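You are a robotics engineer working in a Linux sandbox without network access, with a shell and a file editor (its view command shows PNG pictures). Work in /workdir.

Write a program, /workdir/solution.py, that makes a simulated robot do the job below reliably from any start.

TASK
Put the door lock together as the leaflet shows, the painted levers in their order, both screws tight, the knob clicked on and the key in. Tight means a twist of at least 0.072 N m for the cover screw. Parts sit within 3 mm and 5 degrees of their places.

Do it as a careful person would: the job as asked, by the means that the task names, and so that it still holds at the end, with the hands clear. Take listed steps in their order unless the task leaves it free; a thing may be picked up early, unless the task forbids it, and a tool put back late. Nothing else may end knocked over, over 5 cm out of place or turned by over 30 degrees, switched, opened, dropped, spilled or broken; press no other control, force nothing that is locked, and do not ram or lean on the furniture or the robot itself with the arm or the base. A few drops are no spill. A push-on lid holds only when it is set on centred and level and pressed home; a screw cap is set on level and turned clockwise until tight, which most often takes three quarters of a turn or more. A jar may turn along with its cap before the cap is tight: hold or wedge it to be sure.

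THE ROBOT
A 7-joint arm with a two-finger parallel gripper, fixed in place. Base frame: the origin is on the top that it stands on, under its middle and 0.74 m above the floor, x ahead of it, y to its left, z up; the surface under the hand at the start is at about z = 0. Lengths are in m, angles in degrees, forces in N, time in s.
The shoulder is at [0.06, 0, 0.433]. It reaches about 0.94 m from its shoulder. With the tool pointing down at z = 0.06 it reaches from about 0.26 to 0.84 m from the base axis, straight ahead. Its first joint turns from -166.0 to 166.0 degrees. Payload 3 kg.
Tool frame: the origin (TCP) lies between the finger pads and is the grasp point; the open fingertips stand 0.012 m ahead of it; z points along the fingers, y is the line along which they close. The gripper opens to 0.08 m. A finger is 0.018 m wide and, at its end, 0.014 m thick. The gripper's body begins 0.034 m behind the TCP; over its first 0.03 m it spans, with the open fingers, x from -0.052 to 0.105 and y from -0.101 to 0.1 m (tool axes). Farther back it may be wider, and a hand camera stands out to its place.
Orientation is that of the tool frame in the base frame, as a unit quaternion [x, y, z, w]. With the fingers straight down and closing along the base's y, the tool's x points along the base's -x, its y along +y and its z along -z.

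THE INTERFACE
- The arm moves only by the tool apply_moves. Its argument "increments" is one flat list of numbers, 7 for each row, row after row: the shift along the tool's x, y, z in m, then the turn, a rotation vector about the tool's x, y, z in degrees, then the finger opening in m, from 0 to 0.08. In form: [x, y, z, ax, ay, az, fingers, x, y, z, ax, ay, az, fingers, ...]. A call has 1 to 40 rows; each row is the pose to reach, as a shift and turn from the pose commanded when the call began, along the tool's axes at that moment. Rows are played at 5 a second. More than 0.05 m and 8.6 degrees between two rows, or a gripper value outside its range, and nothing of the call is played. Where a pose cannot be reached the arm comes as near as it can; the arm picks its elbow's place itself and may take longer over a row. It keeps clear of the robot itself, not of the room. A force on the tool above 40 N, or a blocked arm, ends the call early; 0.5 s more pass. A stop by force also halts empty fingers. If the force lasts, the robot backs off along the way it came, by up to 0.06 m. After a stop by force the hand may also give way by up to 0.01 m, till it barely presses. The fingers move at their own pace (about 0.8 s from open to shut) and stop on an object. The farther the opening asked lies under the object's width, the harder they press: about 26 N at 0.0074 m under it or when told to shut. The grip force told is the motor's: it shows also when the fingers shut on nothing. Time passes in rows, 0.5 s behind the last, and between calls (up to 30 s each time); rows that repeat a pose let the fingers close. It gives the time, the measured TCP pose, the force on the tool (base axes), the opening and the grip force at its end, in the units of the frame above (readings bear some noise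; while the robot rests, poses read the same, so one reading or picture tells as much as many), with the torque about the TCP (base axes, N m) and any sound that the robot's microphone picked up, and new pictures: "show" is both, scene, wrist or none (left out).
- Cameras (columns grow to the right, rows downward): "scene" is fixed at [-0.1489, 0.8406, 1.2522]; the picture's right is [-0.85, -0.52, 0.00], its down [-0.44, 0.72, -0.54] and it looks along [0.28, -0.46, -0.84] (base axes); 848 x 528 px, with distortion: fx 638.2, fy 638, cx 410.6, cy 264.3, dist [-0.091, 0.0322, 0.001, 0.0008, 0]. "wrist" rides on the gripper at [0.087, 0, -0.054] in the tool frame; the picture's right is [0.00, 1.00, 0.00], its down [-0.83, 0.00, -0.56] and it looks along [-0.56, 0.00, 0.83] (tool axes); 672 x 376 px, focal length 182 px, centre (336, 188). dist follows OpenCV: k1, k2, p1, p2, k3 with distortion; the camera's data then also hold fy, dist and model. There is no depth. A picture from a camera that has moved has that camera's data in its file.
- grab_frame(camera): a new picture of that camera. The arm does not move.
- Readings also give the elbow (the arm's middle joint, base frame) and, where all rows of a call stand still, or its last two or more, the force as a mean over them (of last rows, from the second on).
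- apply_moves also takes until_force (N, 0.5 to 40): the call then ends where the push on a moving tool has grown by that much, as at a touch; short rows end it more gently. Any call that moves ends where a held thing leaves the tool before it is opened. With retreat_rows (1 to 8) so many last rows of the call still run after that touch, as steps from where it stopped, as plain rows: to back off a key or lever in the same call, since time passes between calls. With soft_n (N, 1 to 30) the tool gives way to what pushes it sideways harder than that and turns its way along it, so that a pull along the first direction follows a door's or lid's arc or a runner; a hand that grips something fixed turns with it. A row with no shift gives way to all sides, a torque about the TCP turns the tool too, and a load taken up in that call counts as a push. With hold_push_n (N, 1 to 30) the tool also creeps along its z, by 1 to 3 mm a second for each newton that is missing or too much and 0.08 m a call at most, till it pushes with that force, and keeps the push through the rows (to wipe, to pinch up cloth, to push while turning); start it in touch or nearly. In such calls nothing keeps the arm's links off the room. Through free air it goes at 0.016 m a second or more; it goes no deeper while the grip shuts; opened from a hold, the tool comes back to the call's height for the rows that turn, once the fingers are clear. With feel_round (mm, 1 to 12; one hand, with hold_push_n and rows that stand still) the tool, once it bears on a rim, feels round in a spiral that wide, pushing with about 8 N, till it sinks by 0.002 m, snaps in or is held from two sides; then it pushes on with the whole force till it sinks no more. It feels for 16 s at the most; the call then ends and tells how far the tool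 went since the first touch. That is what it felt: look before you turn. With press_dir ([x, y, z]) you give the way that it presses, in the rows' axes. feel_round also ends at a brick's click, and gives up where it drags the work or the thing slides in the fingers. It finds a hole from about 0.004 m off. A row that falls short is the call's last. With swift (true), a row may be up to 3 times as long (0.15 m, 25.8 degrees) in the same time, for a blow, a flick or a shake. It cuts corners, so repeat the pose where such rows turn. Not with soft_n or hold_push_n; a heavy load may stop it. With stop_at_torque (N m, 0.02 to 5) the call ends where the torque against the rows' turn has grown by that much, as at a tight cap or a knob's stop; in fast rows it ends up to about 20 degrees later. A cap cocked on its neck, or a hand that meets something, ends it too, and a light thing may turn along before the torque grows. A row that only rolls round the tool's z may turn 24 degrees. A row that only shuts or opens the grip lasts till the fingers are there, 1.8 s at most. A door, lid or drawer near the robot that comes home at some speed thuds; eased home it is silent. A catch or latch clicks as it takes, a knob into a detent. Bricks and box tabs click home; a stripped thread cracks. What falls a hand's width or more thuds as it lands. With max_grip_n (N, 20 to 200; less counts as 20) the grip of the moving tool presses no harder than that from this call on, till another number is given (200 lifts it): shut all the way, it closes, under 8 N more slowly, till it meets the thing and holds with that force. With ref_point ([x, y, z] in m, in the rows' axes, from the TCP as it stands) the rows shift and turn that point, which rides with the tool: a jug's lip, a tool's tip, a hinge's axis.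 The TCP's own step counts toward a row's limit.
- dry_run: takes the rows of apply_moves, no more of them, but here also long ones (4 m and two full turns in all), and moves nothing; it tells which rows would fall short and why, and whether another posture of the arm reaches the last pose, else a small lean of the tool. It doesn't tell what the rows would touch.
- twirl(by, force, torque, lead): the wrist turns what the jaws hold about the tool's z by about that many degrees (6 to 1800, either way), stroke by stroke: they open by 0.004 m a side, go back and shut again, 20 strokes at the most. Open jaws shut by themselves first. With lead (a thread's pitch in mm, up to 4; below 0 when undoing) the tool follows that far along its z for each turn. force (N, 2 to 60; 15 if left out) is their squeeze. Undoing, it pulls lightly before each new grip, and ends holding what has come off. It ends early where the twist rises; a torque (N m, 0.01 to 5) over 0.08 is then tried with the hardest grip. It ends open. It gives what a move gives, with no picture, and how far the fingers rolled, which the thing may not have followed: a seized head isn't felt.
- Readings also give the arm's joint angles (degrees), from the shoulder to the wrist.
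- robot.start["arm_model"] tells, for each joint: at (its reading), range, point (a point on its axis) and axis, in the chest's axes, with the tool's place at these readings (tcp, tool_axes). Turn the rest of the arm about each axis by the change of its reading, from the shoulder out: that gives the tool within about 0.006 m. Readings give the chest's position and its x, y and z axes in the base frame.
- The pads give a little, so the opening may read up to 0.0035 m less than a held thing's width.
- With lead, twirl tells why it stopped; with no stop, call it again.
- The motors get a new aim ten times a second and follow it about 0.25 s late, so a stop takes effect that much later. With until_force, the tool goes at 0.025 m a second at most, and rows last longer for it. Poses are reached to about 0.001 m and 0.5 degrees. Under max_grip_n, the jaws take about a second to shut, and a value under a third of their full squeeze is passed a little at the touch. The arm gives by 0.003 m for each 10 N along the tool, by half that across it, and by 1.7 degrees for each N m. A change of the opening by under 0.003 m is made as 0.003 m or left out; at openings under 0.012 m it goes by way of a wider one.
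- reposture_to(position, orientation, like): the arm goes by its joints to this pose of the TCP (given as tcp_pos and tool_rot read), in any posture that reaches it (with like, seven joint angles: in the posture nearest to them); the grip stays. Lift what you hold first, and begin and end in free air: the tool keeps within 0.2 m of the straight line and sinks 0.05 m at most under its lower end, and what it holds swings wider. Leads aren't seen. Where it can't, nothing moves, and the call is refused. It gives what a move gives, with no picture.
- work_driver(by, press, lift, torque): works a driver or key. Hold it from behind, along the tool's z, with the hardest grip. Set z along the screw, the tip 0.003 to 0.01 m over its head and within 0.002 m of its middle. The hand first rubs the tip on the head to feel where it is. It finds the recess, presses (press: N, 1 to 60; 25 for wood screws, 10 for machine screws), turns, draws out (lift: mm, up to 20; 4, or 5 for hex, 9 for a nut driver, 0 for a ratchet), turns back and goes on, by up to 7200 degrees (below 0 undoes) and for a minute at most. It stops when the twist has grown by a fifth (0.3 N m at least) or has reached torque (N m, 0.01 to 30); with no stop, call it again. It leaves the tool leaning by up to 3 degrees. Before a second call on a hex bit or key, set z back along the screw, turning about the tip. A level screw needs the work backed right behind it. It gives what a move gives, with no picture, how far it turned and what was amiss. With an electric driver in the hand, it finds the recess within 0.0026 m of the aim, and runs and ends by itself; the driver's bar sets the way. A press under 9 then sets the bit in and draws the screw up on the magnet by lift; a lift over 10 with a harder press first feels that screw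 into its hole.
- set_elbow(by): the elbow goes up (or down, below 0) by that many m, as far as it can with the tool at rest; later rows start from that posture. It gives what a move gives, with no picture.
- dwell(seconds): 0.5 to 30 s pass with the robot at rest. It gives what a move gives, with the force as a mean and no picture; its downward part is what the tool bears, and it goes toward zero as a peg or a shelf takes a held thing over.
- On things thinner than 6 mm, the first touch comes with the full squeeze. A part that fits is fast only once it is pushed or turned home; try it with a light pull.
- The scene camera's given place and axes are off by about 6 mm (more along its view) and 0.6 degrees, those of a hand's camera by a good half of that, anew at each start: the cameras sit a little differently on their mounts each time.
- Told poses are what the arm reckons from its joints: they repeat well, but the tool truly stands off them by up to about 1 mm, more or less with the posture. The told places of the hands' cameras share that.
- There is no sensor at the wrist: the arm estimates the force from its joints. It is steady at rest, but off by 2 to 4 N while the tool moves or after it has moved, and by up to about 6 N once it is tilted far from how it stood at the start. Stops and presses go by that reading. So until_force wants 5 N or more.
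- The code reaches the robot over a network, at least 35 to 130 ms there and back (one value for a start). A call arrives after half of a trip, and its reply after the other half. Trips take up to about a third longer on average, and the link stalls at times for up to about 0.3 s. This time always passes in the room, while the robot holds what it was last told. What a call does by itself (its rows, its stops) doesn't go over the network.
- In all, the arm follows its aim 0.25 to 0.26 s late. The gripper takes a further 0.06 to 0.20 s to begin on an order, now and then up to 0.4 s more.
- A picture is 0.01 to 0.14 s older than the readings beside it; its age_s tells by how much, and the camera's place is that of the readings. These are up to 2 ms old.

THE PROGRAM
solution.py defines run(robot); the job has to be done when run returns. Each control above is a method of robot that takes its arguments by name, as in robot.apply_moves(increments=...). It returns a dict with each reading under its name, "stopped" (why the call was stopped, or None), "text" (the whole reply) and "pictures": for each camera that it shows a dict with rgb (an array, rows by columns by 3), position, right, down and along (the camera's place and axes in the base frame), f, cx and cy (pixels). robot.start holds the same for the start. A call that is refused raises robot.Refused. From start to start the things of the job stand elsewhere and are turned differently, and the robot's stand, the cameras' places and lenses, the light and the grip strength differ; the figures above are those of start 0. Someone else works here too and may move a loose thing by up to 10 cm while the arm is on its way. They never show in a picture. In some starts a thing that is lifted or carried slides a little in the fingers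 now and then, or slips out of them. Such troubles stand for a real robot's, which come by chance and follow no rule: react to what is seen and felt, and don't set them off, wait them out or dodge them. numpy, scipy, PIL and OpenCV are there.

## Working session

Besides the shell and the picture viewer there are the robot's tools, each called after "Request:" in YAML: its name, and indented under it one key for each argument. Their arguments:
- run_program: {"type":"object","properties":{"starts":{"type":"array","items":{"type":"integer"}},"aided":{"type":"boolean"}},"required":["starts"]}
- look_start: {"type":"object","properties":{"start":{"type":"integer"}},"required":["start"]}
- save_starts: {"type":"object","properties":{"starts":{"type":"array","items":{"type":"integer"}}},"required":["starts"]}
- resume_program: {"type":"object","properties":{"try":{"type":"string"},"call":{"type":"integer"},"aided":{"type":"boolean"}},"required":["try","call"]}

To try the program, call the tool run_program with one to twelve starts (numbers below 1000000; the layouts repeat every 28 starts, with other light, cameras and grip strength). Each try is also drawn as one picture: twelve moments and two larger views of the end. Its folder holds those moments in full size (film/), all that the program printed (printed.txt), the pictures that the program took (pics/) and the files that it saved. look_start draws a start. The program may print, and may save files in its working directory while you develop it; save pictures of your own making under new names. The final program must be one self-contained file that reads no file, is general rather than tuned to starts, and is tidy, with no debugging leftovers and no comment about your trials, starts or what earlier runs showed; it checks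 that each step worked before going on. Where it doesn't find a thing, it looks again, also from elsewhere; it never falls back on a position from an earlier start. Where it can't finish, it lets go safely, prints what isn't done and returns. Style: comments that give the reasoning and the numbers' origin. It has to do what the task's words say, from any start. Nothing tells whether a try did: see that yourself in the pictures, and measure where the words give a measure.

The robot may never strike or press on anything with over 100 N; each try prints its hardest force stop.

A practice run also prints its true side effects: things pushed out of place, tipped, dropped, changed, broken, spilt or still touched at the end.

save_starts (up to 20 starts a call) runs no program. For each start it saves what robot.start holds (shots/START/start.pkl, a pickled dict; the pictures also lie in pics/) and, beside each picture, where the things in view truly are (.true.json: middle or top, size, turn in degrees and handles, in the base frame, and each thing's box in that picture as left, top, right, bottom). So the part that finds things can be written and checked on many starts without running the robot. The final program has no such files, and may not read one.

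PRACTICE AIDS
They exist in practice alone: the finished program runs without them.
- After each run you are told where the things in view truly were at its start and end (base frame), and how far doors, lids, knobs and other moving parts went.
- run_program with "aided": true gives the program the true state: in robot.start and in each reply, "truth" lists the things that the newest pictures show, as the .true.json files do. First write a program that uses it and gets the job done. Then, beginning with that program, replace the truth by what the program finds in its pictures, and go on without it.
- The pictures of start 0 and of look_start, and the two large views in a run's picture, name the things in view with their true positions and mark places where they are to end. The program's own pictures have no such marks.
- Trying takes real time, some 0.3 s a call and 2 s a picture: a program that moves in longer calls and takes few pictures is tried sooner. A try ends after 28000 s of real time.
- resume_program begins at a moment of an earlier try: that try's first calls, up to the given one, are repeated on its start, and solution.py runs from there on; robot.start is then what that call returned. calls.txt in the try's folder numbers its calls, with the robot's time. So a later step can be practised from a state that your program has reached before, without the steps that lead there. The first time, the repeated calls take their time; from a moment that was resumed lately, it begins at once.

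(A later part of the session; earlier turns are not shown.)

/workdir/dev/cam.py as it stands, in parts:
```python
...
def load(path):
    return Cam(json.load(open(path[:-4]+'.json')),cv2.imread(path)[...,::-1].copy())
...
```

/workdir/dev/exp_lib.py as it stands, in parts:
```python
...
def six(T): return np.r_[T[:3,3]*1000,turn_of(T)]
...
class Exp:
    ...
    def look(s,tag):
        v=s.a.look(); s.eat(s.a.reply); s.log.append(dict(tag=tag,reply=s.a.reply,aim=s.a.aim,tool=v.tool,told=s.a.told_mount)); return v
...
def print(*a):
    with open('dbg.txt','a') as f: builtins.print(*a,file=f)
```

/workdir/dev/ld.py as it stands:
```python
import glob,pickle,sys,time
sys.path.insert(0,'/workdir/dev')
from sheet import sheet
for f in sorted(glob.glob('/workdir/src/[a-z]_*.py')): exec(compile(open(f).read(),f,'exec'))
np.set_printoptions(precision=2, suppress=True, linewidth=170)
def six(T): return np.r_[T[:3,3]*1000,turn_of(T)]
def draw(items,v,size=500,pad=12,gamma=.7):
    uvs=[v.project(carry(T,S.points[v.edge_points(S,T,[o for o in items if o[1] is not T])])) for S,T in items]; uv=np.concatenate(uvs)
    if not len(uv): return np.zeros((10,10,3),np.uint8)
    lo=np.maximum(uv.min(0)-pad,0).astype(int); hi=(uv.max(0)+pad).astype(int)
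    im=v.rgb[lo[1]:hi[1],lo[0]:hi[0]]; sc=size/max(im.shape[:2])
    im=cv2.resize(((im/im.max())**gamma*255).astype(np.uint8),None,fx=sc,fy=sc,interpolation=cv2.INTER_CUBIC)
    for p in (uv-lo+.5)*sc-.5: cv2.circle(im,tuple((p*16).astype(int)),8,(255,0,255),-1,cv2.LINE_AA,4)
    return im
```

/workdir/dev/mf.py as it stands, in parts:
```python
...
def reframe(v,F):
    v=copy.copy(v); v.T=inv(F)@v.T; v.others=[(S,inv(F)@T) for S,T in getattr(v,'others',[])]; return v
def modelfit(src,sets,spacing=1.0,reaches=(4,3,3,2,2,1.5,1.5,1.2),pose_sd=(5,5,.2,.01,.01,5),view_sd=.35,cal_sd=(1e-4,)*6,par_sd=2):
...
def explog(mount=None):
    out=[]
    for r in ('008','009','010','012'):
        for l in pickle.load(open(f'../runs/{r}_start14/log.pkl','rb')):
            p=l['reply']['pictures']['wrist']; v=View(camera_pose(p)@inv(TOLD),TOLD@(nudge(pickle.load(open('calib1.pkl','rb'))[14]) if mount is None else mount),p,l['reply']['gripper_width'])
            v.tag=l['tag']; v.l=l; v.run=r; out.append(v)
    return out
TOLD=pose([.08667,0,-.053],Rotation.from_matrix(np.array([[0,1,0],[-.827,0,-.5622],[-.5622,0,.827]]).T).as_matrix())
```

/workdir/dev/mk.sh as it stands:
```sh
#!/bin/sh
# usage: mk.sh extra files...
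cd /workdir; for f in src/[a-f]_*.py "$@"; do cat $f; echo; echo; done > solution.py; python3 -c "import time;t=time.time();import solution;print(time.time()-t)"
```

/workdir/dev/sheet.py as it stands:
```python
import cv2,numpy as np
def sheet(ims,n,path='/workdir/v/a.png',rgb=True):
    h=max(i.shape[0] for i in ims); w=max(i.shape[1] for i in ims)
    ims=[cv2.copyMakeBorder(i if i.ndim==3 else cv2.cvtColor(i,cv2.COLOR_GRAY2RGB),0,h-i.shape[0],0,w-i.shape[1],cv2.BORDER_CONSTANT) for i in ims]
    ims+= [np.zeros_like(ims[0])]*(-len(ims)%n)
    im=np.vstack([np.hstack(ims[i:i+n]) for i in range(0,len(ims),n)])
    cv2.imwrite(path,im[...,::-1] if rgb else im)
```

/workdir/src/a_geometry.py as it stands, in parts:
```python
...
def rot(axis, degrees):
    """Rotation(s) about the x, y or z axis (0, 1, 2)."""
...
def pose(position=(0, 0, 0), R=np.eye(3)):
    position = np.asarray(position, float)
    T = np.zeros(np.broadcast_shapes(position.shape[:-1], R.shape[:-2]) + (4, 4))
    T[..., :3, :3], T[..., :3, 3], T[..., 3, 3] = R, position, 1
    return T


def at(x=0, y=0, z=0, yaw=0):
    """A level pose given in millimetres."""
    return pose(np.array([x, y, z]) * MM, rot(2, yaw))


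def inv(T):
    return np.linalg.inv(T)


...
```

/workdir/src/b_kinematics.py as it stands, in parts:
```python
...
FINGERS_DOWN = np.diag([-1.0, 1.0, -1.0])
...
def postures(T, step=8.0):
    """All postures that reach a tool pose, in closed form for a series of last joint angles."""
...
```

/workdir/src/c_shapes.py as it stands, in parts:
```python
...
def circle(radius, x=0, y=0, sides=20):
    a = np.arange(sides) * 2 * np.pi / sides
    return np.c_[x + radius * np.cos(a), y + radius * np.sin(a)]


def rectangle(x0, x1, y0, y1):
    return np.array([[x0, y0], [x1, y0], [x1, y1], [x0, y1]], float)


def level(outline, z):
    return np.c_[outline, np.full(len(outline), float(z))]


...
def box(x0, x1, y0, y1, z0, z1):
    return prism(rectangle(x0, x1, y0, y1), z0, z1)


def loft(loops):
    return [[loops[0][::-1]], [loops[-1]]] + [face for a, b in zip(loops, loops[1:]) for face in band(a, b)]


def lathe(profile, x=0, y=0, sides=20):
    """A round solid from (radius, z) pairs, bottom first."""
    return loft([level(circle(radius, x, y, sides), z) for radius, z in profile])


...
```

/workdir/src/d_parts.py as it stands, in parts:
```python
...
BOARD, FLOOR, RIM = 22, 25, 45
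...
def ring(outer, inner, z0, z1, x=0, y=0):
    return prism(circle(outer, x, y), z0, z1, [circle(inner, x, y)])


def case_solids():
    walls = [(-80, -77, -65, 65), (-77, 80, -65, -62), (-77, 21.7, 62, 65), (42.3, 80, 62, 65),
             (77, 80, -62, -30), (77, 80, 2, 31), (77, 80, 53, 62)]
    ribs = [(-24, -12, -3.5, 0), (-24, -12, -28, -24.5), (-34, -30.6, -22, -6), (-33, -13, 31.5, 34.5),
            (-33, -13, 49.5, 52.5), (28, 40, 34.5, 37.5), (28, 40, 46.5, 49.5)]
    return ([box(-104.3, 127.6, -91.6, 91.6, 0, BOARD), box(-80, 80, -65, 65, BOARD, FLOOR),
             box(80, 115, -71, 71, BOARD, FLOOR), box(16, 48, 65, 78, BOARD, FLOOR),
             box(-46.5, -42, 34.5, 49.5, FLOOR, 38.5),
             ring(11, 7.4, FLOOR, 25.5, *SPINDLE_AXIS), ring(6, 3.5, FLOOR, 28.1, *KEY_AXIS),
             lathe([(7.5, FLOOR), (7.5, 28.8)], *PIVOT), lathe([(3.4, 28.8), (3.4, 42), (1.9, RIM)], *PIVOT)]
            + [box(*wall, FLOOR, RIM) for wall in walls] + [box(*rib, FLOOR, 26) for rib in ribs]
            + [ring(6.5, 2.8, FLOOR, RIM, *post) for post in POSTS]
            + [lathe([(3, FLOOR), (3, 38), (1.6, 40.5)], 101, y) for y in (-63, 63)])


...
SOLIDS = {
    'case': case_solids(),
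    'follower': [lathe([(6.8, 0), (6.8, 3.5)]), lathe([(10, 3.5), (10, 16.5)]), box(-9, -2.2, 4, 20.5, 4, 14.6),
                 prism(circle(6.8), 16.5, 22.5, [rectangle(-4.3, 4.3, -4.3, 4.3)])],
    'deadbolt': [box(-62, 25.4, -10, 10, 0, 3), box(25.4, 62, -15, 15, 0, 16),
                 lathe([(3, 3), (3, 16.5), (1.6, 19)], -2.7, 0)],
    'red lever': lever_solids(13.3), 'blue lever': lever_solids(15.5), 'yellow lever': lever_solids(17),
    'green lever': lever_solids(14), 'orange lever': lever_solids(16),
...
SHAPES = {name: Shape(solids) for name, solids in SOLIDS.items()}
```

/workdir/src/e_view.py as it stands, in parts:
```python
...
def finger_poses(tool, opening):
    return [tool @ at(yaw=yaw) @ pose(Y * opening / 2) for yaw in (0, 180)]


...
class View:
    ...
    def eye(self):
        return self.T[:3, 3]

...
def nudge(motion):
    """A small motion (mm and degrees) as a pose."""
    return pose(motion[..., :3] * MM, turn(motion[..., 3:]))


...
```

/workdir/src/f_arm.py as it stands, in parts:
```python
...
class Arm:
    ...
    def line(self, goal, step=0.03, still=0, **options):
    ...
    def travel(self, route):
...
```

View /workdir/v/a.png

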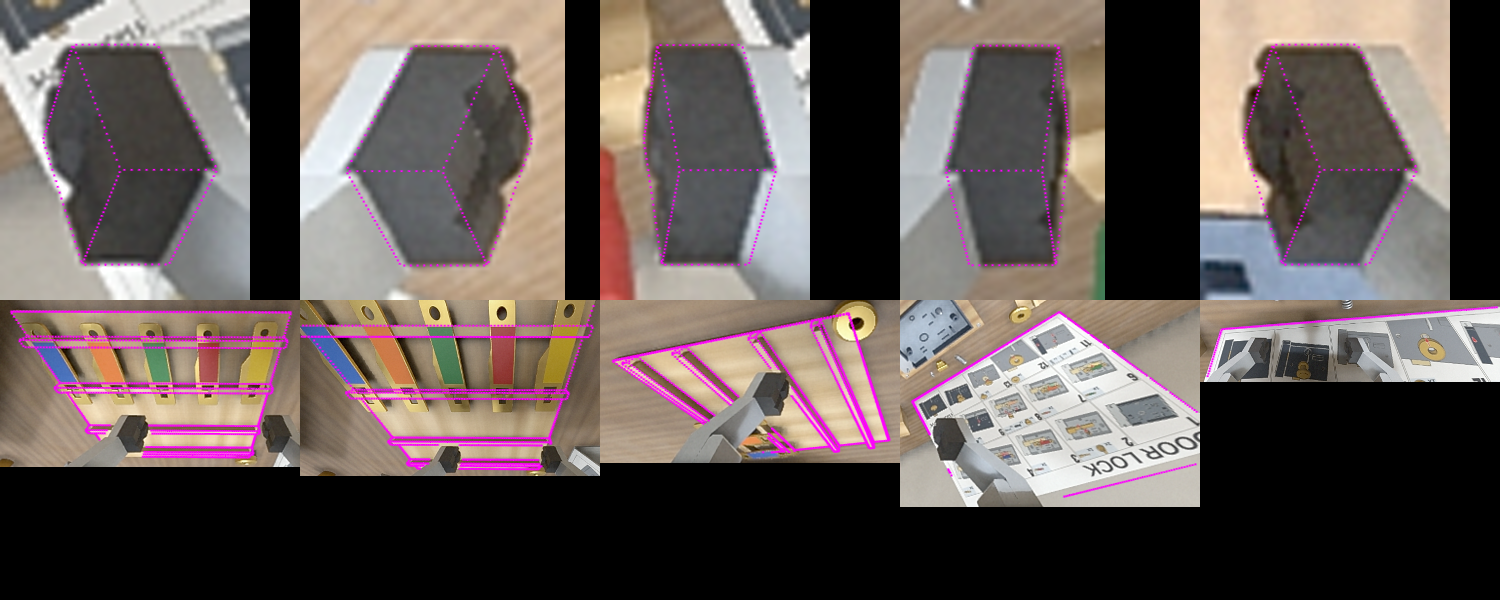

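```bash
cd /workdir/dev; cat > t.py <<'E'
from mf import *
M=inv(TOLD)@at(z=-.3)@TOLD@nudge(pickle.load(open('calib1.pkl','rb'))[14]); V=explog(M)
W=[]
for v in V:
    if v.tag=='fingers' or v.tag.endswith(('far','above')):
        for F in finger_poses(v.tool,v.opening):
            w=reframe(v,F); w.clear=np.ones_like(v.clear); W.append(w)
S,sets=modelfit('[loft([level(rectangle(-~a=8.7,a,~c=1.3,~9),~-5),level(rectangle(-a,a,c,~9),~10)])]',[(W,np.eye(4))],pose_sd=[1e-4]*6,view_sd=1e-3,cal_sd=[3,.001,.001,.001,.001,.001],spacing=.7,reaches=(2,2,1.5,1.5,1.2))
o=[draw([(S,np.eye(4))],sets[0][0][k],300,pad=8) for k in (1,)]
M=M@nudge(modelfit.cal); pickle.dump(M,open('mount14.pkl','wb')); print(six(M))
V=explog(M)
def go(src,tags,T,ks,**kw):
    S,sets=modelfit(src,[([v for v in V if re.search(tags,v.tag)],T)],**kw); o.extend(draw([(S,sets[0][1])],sets[0][0][k],370) for k in ks); return sets[0][1]
far=dict(spacing=3,reaches=(9,9,7,7,5,4,3,2,1.5),par_sd=20)
go('[box(-~a=130,a,-~b=128,b,0,~t=6)]+[box(x-w,x+w,-c,c,t,~15) for w,c in [(~4,~128)] for x in (~-102,~-42,~42,~102)]','lever (far|top|near)|rose (far|top)',at(309,168,0,-48),(),spacing=3,reaches=(3,3,2,2,1.5),pose_sd=(5,5,.01,.01,.01,2))
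go('[[[np.array([(-~a=210,~b=-95,0),(a,b,0),(a,~c=59,~d=257),(-a,c,d)])],[np.array([(-a,c,d),(a,c,d),(a,b,0),(-a,b,0)])]]]','(snib|spring|rose|screw) (far|top|near)|fingers',at(699,156,0,-46),(0,),pose_sd=(5,.01,.01,.01,.01,2),**far)
C=at(519.19,-72.21,0,-45.13)@at(-3,-.45)
fo=(SHAPES['follower'],C@at(14,16,25)); db=(SHAPES['deadbolt'],C@at(32.2,-14.5,25))
for v in V:
    v.others=([fo] if not v.tag.startswith('follower h') else [(fo[0],v.l['part'])])+([db] if v.tag.startswith('deadbolt d') else [])
src='''[box(~-104.3,~127.6,-~w=91.6,w,0,~b=22),
box(~x0=-80,~x1=80,~y0=-65,~y1=65,b,~f=25),
box(x0,~xi=-77,y0,y1,f,~t=45), box(xi,x1,y0,~yi=-62,f,t), box(xi,~21.7,~yj=62,y1,f,t), box(~42.3,x1,yj,y1,f,t),
box(~xj=77,x1,yi,~-30,f,t), box(xj,x1,~2,~31,f,t), box(xj,x1,~53,yj,f,t),
box(x1,~115,~-71,~71,b,f), box(~16,~48,y1,~78,b,f),
ring(~11,~7.4,f,~28,~14,~16),ring(~6,~3.5,f,~29,~5,~-42),ring(~pr=6.5,~hr=2.8,f,~pt=45,~-62,~18),ring(pr,hr,f,pt,~60,~16),
lathe([(~lr=7.5,f),(lr,~lz=29.4)],~lx=-46,~ly=-14), lathe([(~qr=3.3,lz),(qr,~42),(~2,~45)],lx,ly),
box(~dx0=-24,~dx1=-12,~-3.5,~-.5,f,~dz=28), box(dx0,dx1,~-27.5,~-24.5,f,dz), box(~-33.6,~-30.6,~-22,~-6,f,~28),
box(~sx0=-33,~sx1=-13,~31.5,~34.5,f,~sz=28), box(sx0,sx1,~49.5,~52.5,f,sz), box(~-46,~-42,~34.5,~49.5,f,~39),
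box(~gx0=28,~gx1=40,~34.5,~37.5,f,~gz=28), box(gx0,gx1,~46.5,~49.5,f,gz),
lathe([(~er=3,f),(er,~ez=38),(~es=1.6,~et=41)],~ex=101,~63), lathe([(er,f),(er,ez),(es,et)],ex,~-63)]'''
C=go(src,'follower (hover|done)|deadbolt done|fingers',C,(5,8),reaches=(2.5,2,2,1.5,1.5,1.2),spacing=1.5,pose_sd=(5,5,.01,.01,.01,2))
sheet(o,4)
E
python3 t.py
```

```text
[loft([level(rectangle(-a=8.8,a,c=1.1,8.6),-5.2),level(rectangle(-a,a,c,9.6),9.8)])]
  found 0.51 view off [0. 0. 0.] pose [-0. -0. -0. -0.  0.  0.] cal [ 0.06  0.    0.   -0.   -0.   -0.  ]
[ 2.97 -0.44 -4.38 -0.18 -0.12  0.14]
[box(-a=130.0,a,-b=127.7,b,0,t=5.8)]+[box(x-w,x+w,-c,c,t,14.3) for w,c in [(3.8,128.2)] for x in (-102.2,-42.0,40.2,100.6)]
  found 0.71 view off [0.25 0.42 0.16] pose [-0.27  0.03  0.   -0.02 -0.01 -0.1 ] cal [ 0. -0.  0.  0.  0. -0.]
[[[np.array([(-a=212.4,b=-95.0,0),(a,b,0),(a,c=57.3?,d=256.6),(-a,c,d)])],[np.array([(-a,c,d),(a,c,d),(a,b,0),(-a,b,0)])]]]
  found 0.56 view off [0.41 0.31 0.28] pose [ 1.73 -0.    0.   -0.   -0.    0.08] cal [-0.  0.  0.  0. -0. -0.]
[box(-103.9,127.2,-w=91.4,w,0,b=21.7),
box(x0=-79.7,x1=79.9,y0=-64.4,y1=65.1,b,f=24.8),
box(x0,xi=-76.6,y0,y1,f,t=44.6), box(xi,x1,y0,yi=-61.6,f,t), box(xi,21.8,yj=62.2,y1,f,t), box(42.3,x1,yj,y1,f,t),
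box(xj=76.4,x1,yi,-29.3,f,t), box(xj,x1,2.5,31.7,f,t), box(xj,x1,53.6,yj,f,t),
box(x1,115.0,-71.1,71.4,b,f), box(16.1?,48.3?,y1,78.2,b,f),
ring(11.0,7.2,f,27.8,14.0,16.6),ring(6.0,3.4,f,28.2,5.0,-41.4),ring(pr=6.5,hr=2.9,f,pt=44.8,-62.2,18.6),ring(pr,hr,f,pt,60.1,16.7),
lathe([(lr=7.5,f),(lr,lz=28.7)],lx=-46.1,ly=-13.4), lathe([(qr=3.6,lz),(qr,41.5),(1.8,44.7)],lx,ly),
box(dx0=-23.7,dx1=-12.2,-3.0,0.4,f,dz=28.5), box(dx0,dx1,-27.3,-24.1,f,dz), box(-33.8,-30.7,-21.2,-5.6,f,28.7),
box(sx0=-32.5,sx1=-13.2,32.3,35.1,f,sz=28.3), box(sx0,sx1,50.0,52.9,f,sz), box(-46.5,-42.0,34.9,50.0,f,38.8),
box(gx0=28.3,gx1=39.9,35.1,39.5,f,gz=25.3), box(gx0,gx1,47.2,51.8,f,gz),
lathe([(er=3.0,f),(er,ez=38.3),(es=1.6,et=40.8)],ex=100.8,63.2), lathe([(er,f),(er,ez),(es,et)],ex,-62.5)]
  found 0.87 view off [0.11 0.47 0.14] pose [ 0.26 -0.85 -0.   -0.01  0.    0.02] cal [ 0. -0. -0. -0.  0.  0.]
```

View /workdir/v/a.png

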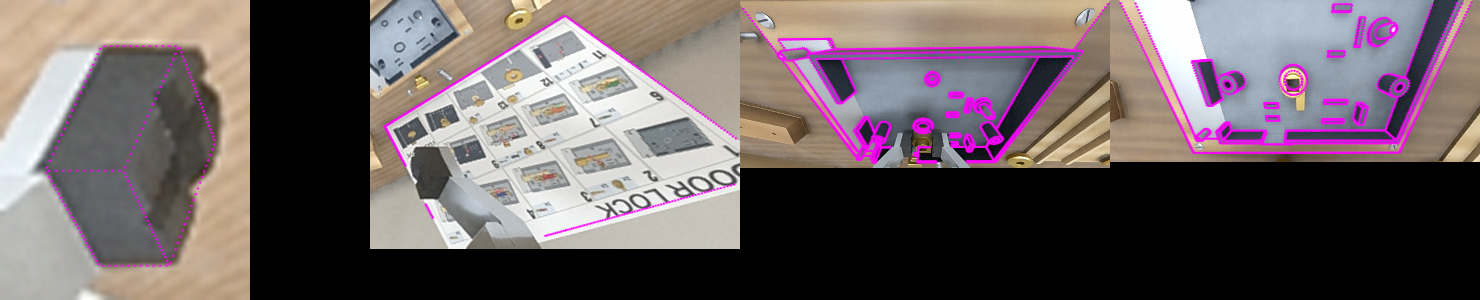

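```bash
cd /workdir/dev; cat > t.py <<'E'
from ld import *
import json
im=np.full((900,620,3),255,np.uint8); P=lambda x,y:(int(150+x*480),int(450-y*480))
cv2.rectangle(im,P(-.2,.2),P(.16,-.2),(0,0,0))
for r in (.4,.6,.8): cv2.circle(im,P(0,0),int(r*480),(200,200,200))
for s in range(28):
    d=json.load(open(f'../shots/{s}/pics/000_scene.true.json')); d=d if isinstance(d,list) else d['things']
    st=pickle.load(open(f'../shots/{s}/start.pkl','rb')); cv2.drawMarker(im,P(*st['tcp_pos'][:2]),(0,0,0),markerSize=8)
    c=np.array([t['centre'] for t in d]); az=np.degrees(np.arctan2(c[:,1],c[:,0])); print(s,az.min().round(),az.max().round(),st['tcp_pos'][2],end=' | ')
    for t in d:
        col=(255,0,0) if 'lever' in t['name'] else (0,0,255) if t['name'] in('lock cover','bolt keep') else (0,160,0) if t['name'] in ('door key','square spindle') else (200,150,0)
        cv2.circle(im,P(*t['centre'][:2]),2,col,-1)
sheet([im],1)
E
python3 t.py
```

```text
0 -40.0 71.0 0.289 | 1 -41.0 77.0 0.2649 | 2 -43.0 74.0 0.2708 | 3 -68.0 74.0 0.2922 | 4 -26.0 83.0 0.3175 | 5 -91.0 21.0 0.3103 | 6 -8.0 79.0 0.3319 | 7 -25.0 88.0 0.3495 | 8 -72.0 19.0 0.348 | 9 -75.0 34.0 0.2985 | 10 -44.0 69.0 0.3334 | 11 -60.0 72.0 0.3211 | 12 -55.0 76.0 0.3548 | 13 -57.0 71.0 0.2867 | 14 -50.0 54.0 0.3589 | 15 -53.0 84.0 0.3608 | 16 -38.0 70.0 0.3473 | 17 -50.0 72.0 0.2767 | 18 9.0 90.0 0.3462 | 19 -50.0 76.0 0.291 | 20 -68.0 68.0 0.3641 | 21 -74.0 44.0 0.3139 | 22 -54.0 73.0 0.2712 | 23 -71.0 48.0 0.3663 | 24 -75.0 31.0 0.2914 | 25 -10.0 78.0 0.3048 | 26 -42.0 76.0 0.2925 | 27 -48.0 74.0 0.3396 | 
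```

View /workdir/v/a.png

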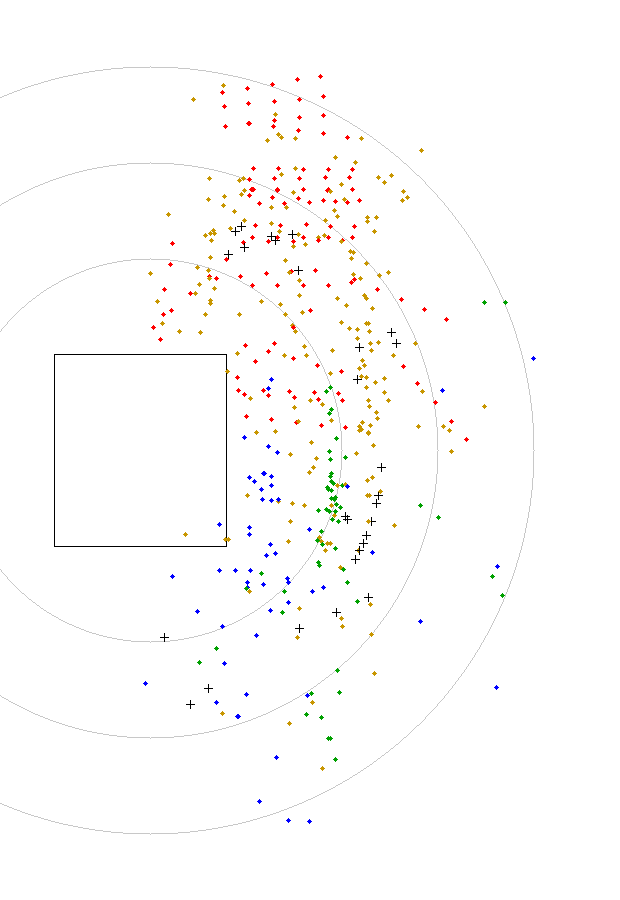

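```bash
cd /workdir; python3 - <<'E'
s=open('src/d_parts.py').read()
s=s.replace("""    ribs = [(-24, -12, -3.5, 0), (-24, -12, -28, -24.5), (-34, -30.6, -22, -6), (-33, -13, 31.5, 34.5),
            (-33, -13, 49.5, 52.5), (28, 40, 34.5, 37.5), (28, 40, 46.5, 49.5)]""","""    ribs = [(-24, -12, -3.5, -0.3), (-24, -12, -27.7, -24.5), (-33.8, -30.7, -22, -6), (-33, -13, 31.6, 34.5),
            (-33, -13, 49.5, 52.4), (28, 40, 34.5, 37.5), (28, 40, 46.5, 49.5)]""")
s=s.replace("box(-104.3, 127.6, -91.6, 91.6, 0, BOARD)","box(-104, 127.3, -91.4, 91.4, 0, BOARD)")
s=s.replace("ring(11, 7.4, FLOOR, 25.5,","ring(11, 7.3, FLOOR, 28,").replace("FLOOR, 28.1,","FLOOR, 28.5,").replace("(7.5, 28.8)]","(7.5, 29)]").replace("[(3.4, 28.8), (3.4, 42), (1.9, RIM)]","[(3.5, 29), (3.5, 41.8), (1.8, RIM)]").replace("FLOOR, 26) for","FLOOR, 28.8) for").replace("(3, 38), (1.6, 40.5)], 101, y) for y in (-63, 63)])","(3, 38.5), (1.6, 41)], 101, y) for y in (-63, 63)])").replace("FLOOR, 38.5),","FLOOR, 39),")
s=s.replace("""    'case': case_solids(),
""","""    'case': case_solids(),
    'leaflet': [box(-211, 211, 0, 307, 0, 1)],
    'rack': [box(-130, 130, -128, 128, 0, 6)] + [box(x - 4, x + 4, -128, 128, 6, 15) for x in (-102, -42, 40, 100.5)],
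    'pin block': [box(-79, 79, -20, 20, 0, 23)],
    'drivers': [box(-95, 95, -35, 35, 0, 70), box(21.5, 63.5, -21, 21, 100, 226), lathe([(14, 100), (14, 196)], -40.5, 0)],
""")
open('src/d_parts.py','w').write(s)
E
cat > dev/exp1.py <<'E'
def run(robot):
    a=Arm(robot); log=[]
    a.line(at(z=max(0,340-a.aim[2,3]*1000))@a.aim)
    az=np.arange(-75,76,25); az=az[::-1] if a.aim[1,3]>0 else az
    for k,z in enumerate(az):
        G=at(yaw=z)@at(380 if k%2 else 470,0,340)@pose(R=FINGERS_DOWN@rot(1,20 if k%2 else 10))
        Q=postures(G); a.travel([a.q,Q[(np.abs(Q[:,2])+np.abs(Q[:,0]-z)).argmin()]]); a.look(); log.append(a.reply)
    pickle.dump(log,open('log.pkl','wb'))
E
dev/mk.sh dev/exp_lib.py dev/exp1.py
```

```text
1.1068105697631836
```

Request:
run_program:
  starts: [3,5,18,20]
  aided: true

```text
start 3: the program ran to its end; ended at 23 s after 17 calls; force stops 0; side effects: none; picture: runs/013_start3/film.png
truly, at the start (base frame, m): deadbolt middle [0.497, 0.369, 0.01], turned 105.0 degrees; red-painted lock lever middle [0.294, 0.371, 0.016], turned -85.0 degrees; blue-painted lock lever middle [0.138, 0.358, 0.016], turned -85.0 degrees; yellow-painted lock lever middle [0.344, 0.375, 0.016], turned -85.0 degrees; green-painted lock lever middle [0.242, 0.367, 0.016], turned -85.0 degrees; orange-painted lock lever middle [0.189, 0.362, 0.016], turned -85.0 degrees; latch bolt middle [0.126, 0.451, 0.009], turned 41.0 degrees; lock cover middle [0.145, -0.25, 0.007], turned -106.0 degrees; bolt keep middle [0.202, -0.509, 0.012], turned -159.0 degrees; follower middle [0.441, 0.042, 0.011], turned -17.0 degrees; latch spring middle [0.317, 0.286, 0.013], turned 87.0 degrees; snib middle [0.481, -0.087, 0.01], turned -116.0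 degrees; square spindle middle [0.281, -0.294, 0.033], turned -101.0 degrees; door key middle [0.277, -0.339, 0.042], turned -101.0 degrees; knob rose middle [0.376, 0.159, 0.008], turned -105.0 degrees; cover screw middle [0.4, -0.368, 0.008], turned -163.0 degrees
truly, at the end (base frame, m): deadbolt middle [0.497, 0.369, 0.01], turned 105.0 degrees; red-painted lock lever middle [0.294, 0.371, 0.016], turned -85.0 degrees; blue-painted lock lever middle [0.138, 0.358, 0.016], turned -85.0 degrees; yellow-painted lock lever middle [0.344, 0.375, 0.016], turned -85.0 degrees; green-painted lock lever middle [0.242, 0.367, 0.016], turned -85.0 degrees; orange-painted lock lever middle [0.189, 0.362, 0.016], turned -85.0 degrees; latch bolt middle [0.126, 0.451, 0.009], turned 41.0 degrees; lock cover middle [0.145, -0.25, 0.007], turned -106.0 degrees; follower middle [0.441, 0.042, 0.011], turned -17.0 degrees; latch spring middle [0.317, 0.286, 0.013], turned 87.0 degrees; snib middle [0.481, -0.087, 0.01], turned -116.0 degrees; square spindle middle [0.281, -0.294, 0.033], turned -101.0 degrees; door key middle [0.277, -0.339, 0.042], turned -101.0 degrees; knob rose middle [0.376, 0.159, 0.008], turned -105.0 degrees; oval door knob middle [0.139, 0.272, 0.03], turned 2.0 degrees; ribbed board middle [0.249, 0.295, 0.008], turned -85.0 degrees

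start 5: the program ran to its end; ended at 21 s after 16 calls; force stops 0; side effects: none; picture: runs/013_start5/film.png
truly, at the start (base frame, m): deadbolt middle [0.696, 0.09, 0.021], turned 90.0 degrees; red-painted lock lever middle [0.628, 0.06, 0.016], turned -139.0 degrees; blue-painted lock lever middle [0.529, 0.174, 0.019], turned -161.0 degrees; yellow-painted lock lever middle [0.66, 0.022, 0.016], turned -140.0 degrees; green-painted lock lever middle [0.594, 0.1, 0.016], turned -139.0 degrees; orange-painted lock lever middle [0.558, 0.139, 0.016], turned -139.0 degrees; latch bolt middle [0.507, 0.197, 0.021], turned -38.0 degrees; lock cover middle [0.046, -0.264, 0.007], turned -149.0 degrees; bolt keep middle [-0.01, -0.487, 0.012], turned 23.0 degrees; follower middle [0.311, -0.331, 0.011], turned 8.0 degrees; latch spring middle [0.509, -0.158, 0.007], turned 159.0 degrees; snib middle [0.435, -0.21, 0.01], turned -111.0 degrees; square spindle middle [0.139, -0.414, 0.033], turned -145.0 degrees; door key middle [0.104, -0.443, 0.042], turned -145.0 degrees; knob rose middle [0.455, 0.034, 0.011], turned 112.0 degrees; oval door knob middle [0.293, -0.01, 0.024], turned 95.0 degrees
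truly, at the end (base frame, m): deadbolt middle [0.696, 0.09, 0.021], turned 90.0 degrees; red-painted lock lever middle [0.628, 0.06, 0.016], turned -139.0 degrees; blue-painted lock lever middle [0.529, 0.174, 0.019], turned -161.0 degrees; yellow-painted lock lever middle [0.66, 0.022, 0.016], turned -140.0 degrees; green-painted lock lever middle [0.594, 0.1, 0.016], turned -139.0 degrees; orange-painted lock lever middle [0.558, 0.139, 0.016], turned -139.0 degrees; latch bolt middle [0.507, 0.197, 0.021], turned -38.0 degrees; lock cover middle [0.046, -0.264, 0.007], turned -149.0 degrees; bolt keep middle [-0.01, -0.487, 0.012], turned 23.0 degrees; follower middle [0.311, -0.331, 0.011], turned 8.0 degrees; latch spring middle [0.509, -0.158, 0.007], turned 159.0 degrees; snib middle [0.435, -0.21, 0.01], turned -111.0 degrees; square spindle middle [0.139, -0.414, 0.033], turned -145.0 degrees; door key middle [0.104, -0.443, 0.042], turned -145.0 degrees; knob rose middle [0.455, 0.034, 0.011], turned 112.0 degrees; oval door knob middle [0.293, -0.01, 0.024], turned 95.0 degrees

start 18: the program ran to its end; ended at 23 s after 17 calls; force stops 0; side effects: none; picture: runs/013_start18/film.png
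truly, at the start (base frame, m): deadbolt middle [0.0, 0.368, 0.027], turned -126.0 degrees; red-painted lock lever middle [0.042, 0.387, 0.016], turned -7.0 degrees; blue-painted lock lever middle [0.022, 0.231, 0.016], turned -7.0 degrees; yellow-painted lock lever middle [0.047, 0.43, 0.016], turned -14.0 degrees; green-painted lock lever middle [0.031, 0.335, 0.029], turned -7.0 degrees; orange-painted lock lever middle [0.028, 0.282, 0.016], turned -7.0 degrees; latch bolt middle [0.038, 0.491, 0.012], turned 146.0 degrees; lock cover middle [0.609, 0.125, 0.007], turned -33.0 degrees; bolt keep middle [0.799, 0.191, 0.012], turned 25.0 degrees; follower middle [0.31, 0.449, 0.011], turned 19.0 degrees; latch spring middle [0.29, 0.369, 0.007], turned -169.0 degrees; snib middle [0.283, 0.282, 0.01], turned 98.0 degrees; square spindle middle [0.696, 0.307, 0.033], turned -4.0 degrees; door key middle [0.741, 0.307, 0.042], turned -4.0 degrees; knob rose middle [0.379, 0.061, 0.005], turned 66.0 degrees; cover screw middle [0.567, 0.122, 0.021], turned 54.0 degrees
truly, at the end (base frame, m): deadbolt middle [0.0, 0.368, 0.027], turned -126.0 degrees; red-painted lock lever middle [0.042, 0.387, 0.016], turned -7.0 degrees; blue-painted lock lever middle [0.022, 0.231, 0.016], turned -7.0 degrees; yellow-painted lock lever middle [0.047, 0.43, 0.016], turned -14.0 degrees; green-painted lock lever middle [0.031, 0.335, 0.029], turned -7.0 degrees; orange-painted lock lever middle [0.028, 0.282, 0.016], turned -7.0 degrees; latch bolt middle [0.038, 0.491, 0.012], turned 146.0 degrees; lock cover middle [0.609, 0.125, 0.007], turned -33.0 degrees; bolt keep middle [0.799, 0.191, 0.012], turned 25.0 degrees; follower middle [0.31, 0.449, 0.011], turned 19.0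 degrees; latch spring middle [0.29, 0.369, 0.007], turned -169.0 degrees; snib middle [0.283, 0.282, 0.01], turned 98.0 degrees; square spindle middle [0.696, 0.307, 0.033], turned -4.0 degrees; door key middle [0.741, 0.307, 0.042], turned -4.0 degrees; knob rose middle [0.379, 0.061, 0.005], turned 66.0 degrees; cover screw middle [0.567, 0.122, 0.021], turned 54.0 degrees

start 20: the program ran to its end; ended at 25 s after 16 calls; force stops 0; side effects: none; picture: runs/013_start20/film.png
truly, at the start (base frame, m): deadbolt middle [0.417, 0.413, 0.02], turned 173.0 degrees; red-painted lock lever middle [0.377, 0.466, 0.03], turned -91.0 degrees; blue-painted lock lever middle [0.22, 0.468, 0.016], turned -90.0 degrees; yellow-painted lock lever middle [0.427, 0.465, 0.027], turned -89.0 degrees; green-painted lock lever middle [0.325, 0.469, 0.016], turned -90.0 degrees; orange-painted lock lever middle [0.272, 0.468, 0.016], turned -90.0 degrees; latch bolt middle [0.196, 0.478, 0.021], turned -126.0 degrees; lock cover middle [0.207, -0.175, 0.007], turned -87.0 degrees; bolt keep middle [0.152, -0.367, 0.012], turned -68.0 degrees; follower middle [0.38, 0.208, 0.011], turned -67.0 degrees; latch spring middle [0.537, 0.526, 0.007], turned 44.0 degrees; snib middle [0.453, -0.063, 0.01], turned 33.0 degrees; square spindle middle [0.349, -0.189, 0.033], turned -93.0 degrees; door key middle [0.35, -0.235, 0.042], turned -93.0 degrees; knob rose middle [0.162, 0.163, 0.005], turned 179.0 degrees; cover screw middle [0.288, -0.191, 0.008], turned -90.0 degrees
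truly, at the end (base frame, m): deadbolt middle [0.417, 0.413, 0.02], turned 173.0 degrees; red-painted lock lever middle [0.377, 0.466, 0.03], turned -91.0 degrees; blue-painted lock lever middle [0.22, 0.468, 0.016], turned -90.0 degrees; yellow-painted lock lever middle [0.427, 0.465, 0.027], turned -89.0 degrees; green-painted lock lever middle [0.325, 0.469, 0.016], turned -90.0 degrees; orange-painted lock lever middle [0.272, 0.468, 0.016], turned -90.0 degrees; latch bolt middle [0.196, 0.478, 0.021], turned -126.0 degrees; lock cover middle [0.207, -0.175, 0.007], turned -87.0 degrees; bolt keep middle [0.152, -0.367, 0.012], turned -68.0 degrees; follower middle [0.38, 0.208, 0.011], turned -67.0 degrees; latch spring middle [0.537, 0.526, 0.007], turned 44.0 degrees; knob rose middle [0.162, 0.163, 0.005], turned 179.0 degrees; cover screw middle [0.434, 0.152, 0.008], turned 29.0 degrees; oval door knob middle [0.228, 0.214, 0.024], turned 72.0 degrees; ribbed board middle [0.326, 0.397, 0.008], turned -90.0 degrees
```

```bash
cd /workdir/dev; cat > t.py <<'E'
from ld import *
o=[]
for s in (3,5,18,20):
    L=pickle.load(open(f'../runs/013_start{s}/log.pkl','rb'))
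    for k in (1,3,5): o.append(cv2.resize(L[k]['pictures']['wrist']['rgb'][:330],None,fx=.8,fy=.8,interpolation=cv2.INTER_AREA))
sheet(o,3)
E
python3 t.py
```

```text
(no output)
```

View /workdir/v/a.png

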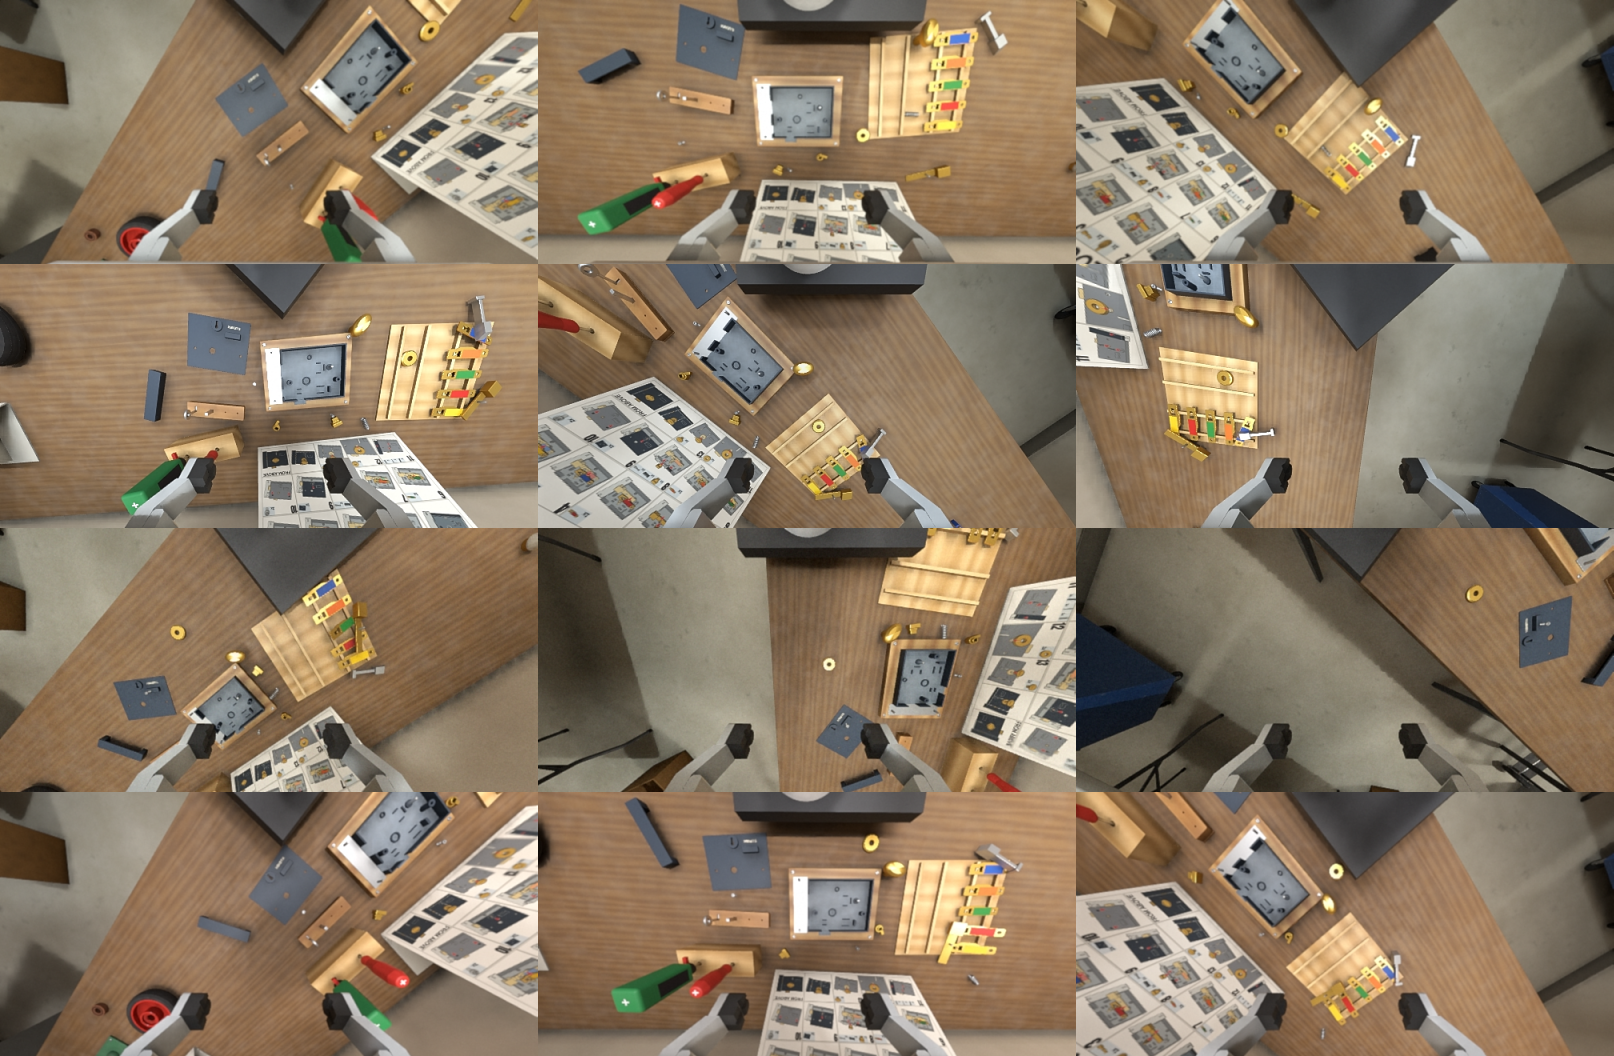

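```bash
cd /workdir/dev; cat > t.py <<'E'
from ld import *
o=[]
def hues(rgb):
    l=np.log(cv2.GaussianBlur(rgb.astype(np.float32),(0,0),.7)+10); return l[...,:2]-l[...,1:]
def cls(rgb,h0):
    a,b=(hues(rgb)-h0+[.27,.27]).transpose(2,0,1); out=np.zeros(rgb.shape,np.uint8)
    out[(a+b<.3)&(np.abs(a)<.25)&(np.abs(b)<.3)]=170
    out[(a+b<-.08)&(np.abs(a)<.35)&(np.abs(b)<.4)]=(70,70,130)
    out[(b>.5)&(a>-.1)&(a<.5)]=(200,170,0)
    out[(b>1.0)&(a>-.1)&(a<.35)]=(255,255,0)
    out[(a>.4)&(b>.4)]=(255,120,0)
    out[(a>.6)&(b<.35)]=(255,0,0); out[(a<-.3)&(b>0)]=(0,200,0); out[(a<-.15)&(b<-.35)]=(0,0,255)
    return out
for s,k in ((3,3),(5,1),(18,1),(20,3)):
    L=pickle.load(open(f'../runs/013_start{s}/log.pkl','rb')); H=[]
    for l in L:
        h=hues(l['pictures']['wrist']['rgb'][:230]).reshape(-1,2); h=h[(h.sum(1)>.35)&(h.sum(1)<.9)]; H.append(np.median(h,0))
    print(s,np.array(H).T); rgb=L[k]['pictures']['wrist']['rgb'][:230,130:640]
    o+=[cv2.resize(x,None,fx=1.5,fy=1.5,interpolation=cv2.INTER_NEAREST) for x in (rgb,cls(rgb,np.median(H,0)))]
sheet(o,2)
for s in range(0,28,2):
    h=hues(pickle.load(open(f'../shots/{s}/start.pkl','rb'))['pictures']['wrist']['rgb'][:230]).reshape(-1,2); h=h[(h.sum(1)>.35)&(h.sum(1)<.9)]; print(np.median(h,0),end='')
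E
python3 t.py
```

```text
3 [[0.21 0.21 0.21 0.21 0.21 0.21 0.21]
 [0.29 0.28 0.29 0.3  0.3  0.3  0.3 ]]
5 [[0.19 0.18 0.18 0.18 0.18 0.18 0.18]
 [0.24 0.24 0.25 0.24 0.23 0.25 0.24]]
18 [[0.22 0.22 0.21 0.21 0.22 0.22 0.18]
 [0.29 0.29 0.29 0.28 0.28 0.28 0.29]]
20 [[0.24 0.23 0.24 0.24 0.23 0.23 0.23]
 [0.26 0.25 0.26 0.27 0.27 0.26 0.26]]
[0.22 0.27][0.18 0.26][0.21 0.25][0.27 0.32][0.2  0.24][0.19 0.24][0.25 0.31][0.18 0.23][0.26 0.32][0.21 0.29][0.24 0.28][0.21 0.24][0.23 0.26][0.24 0.33]
```

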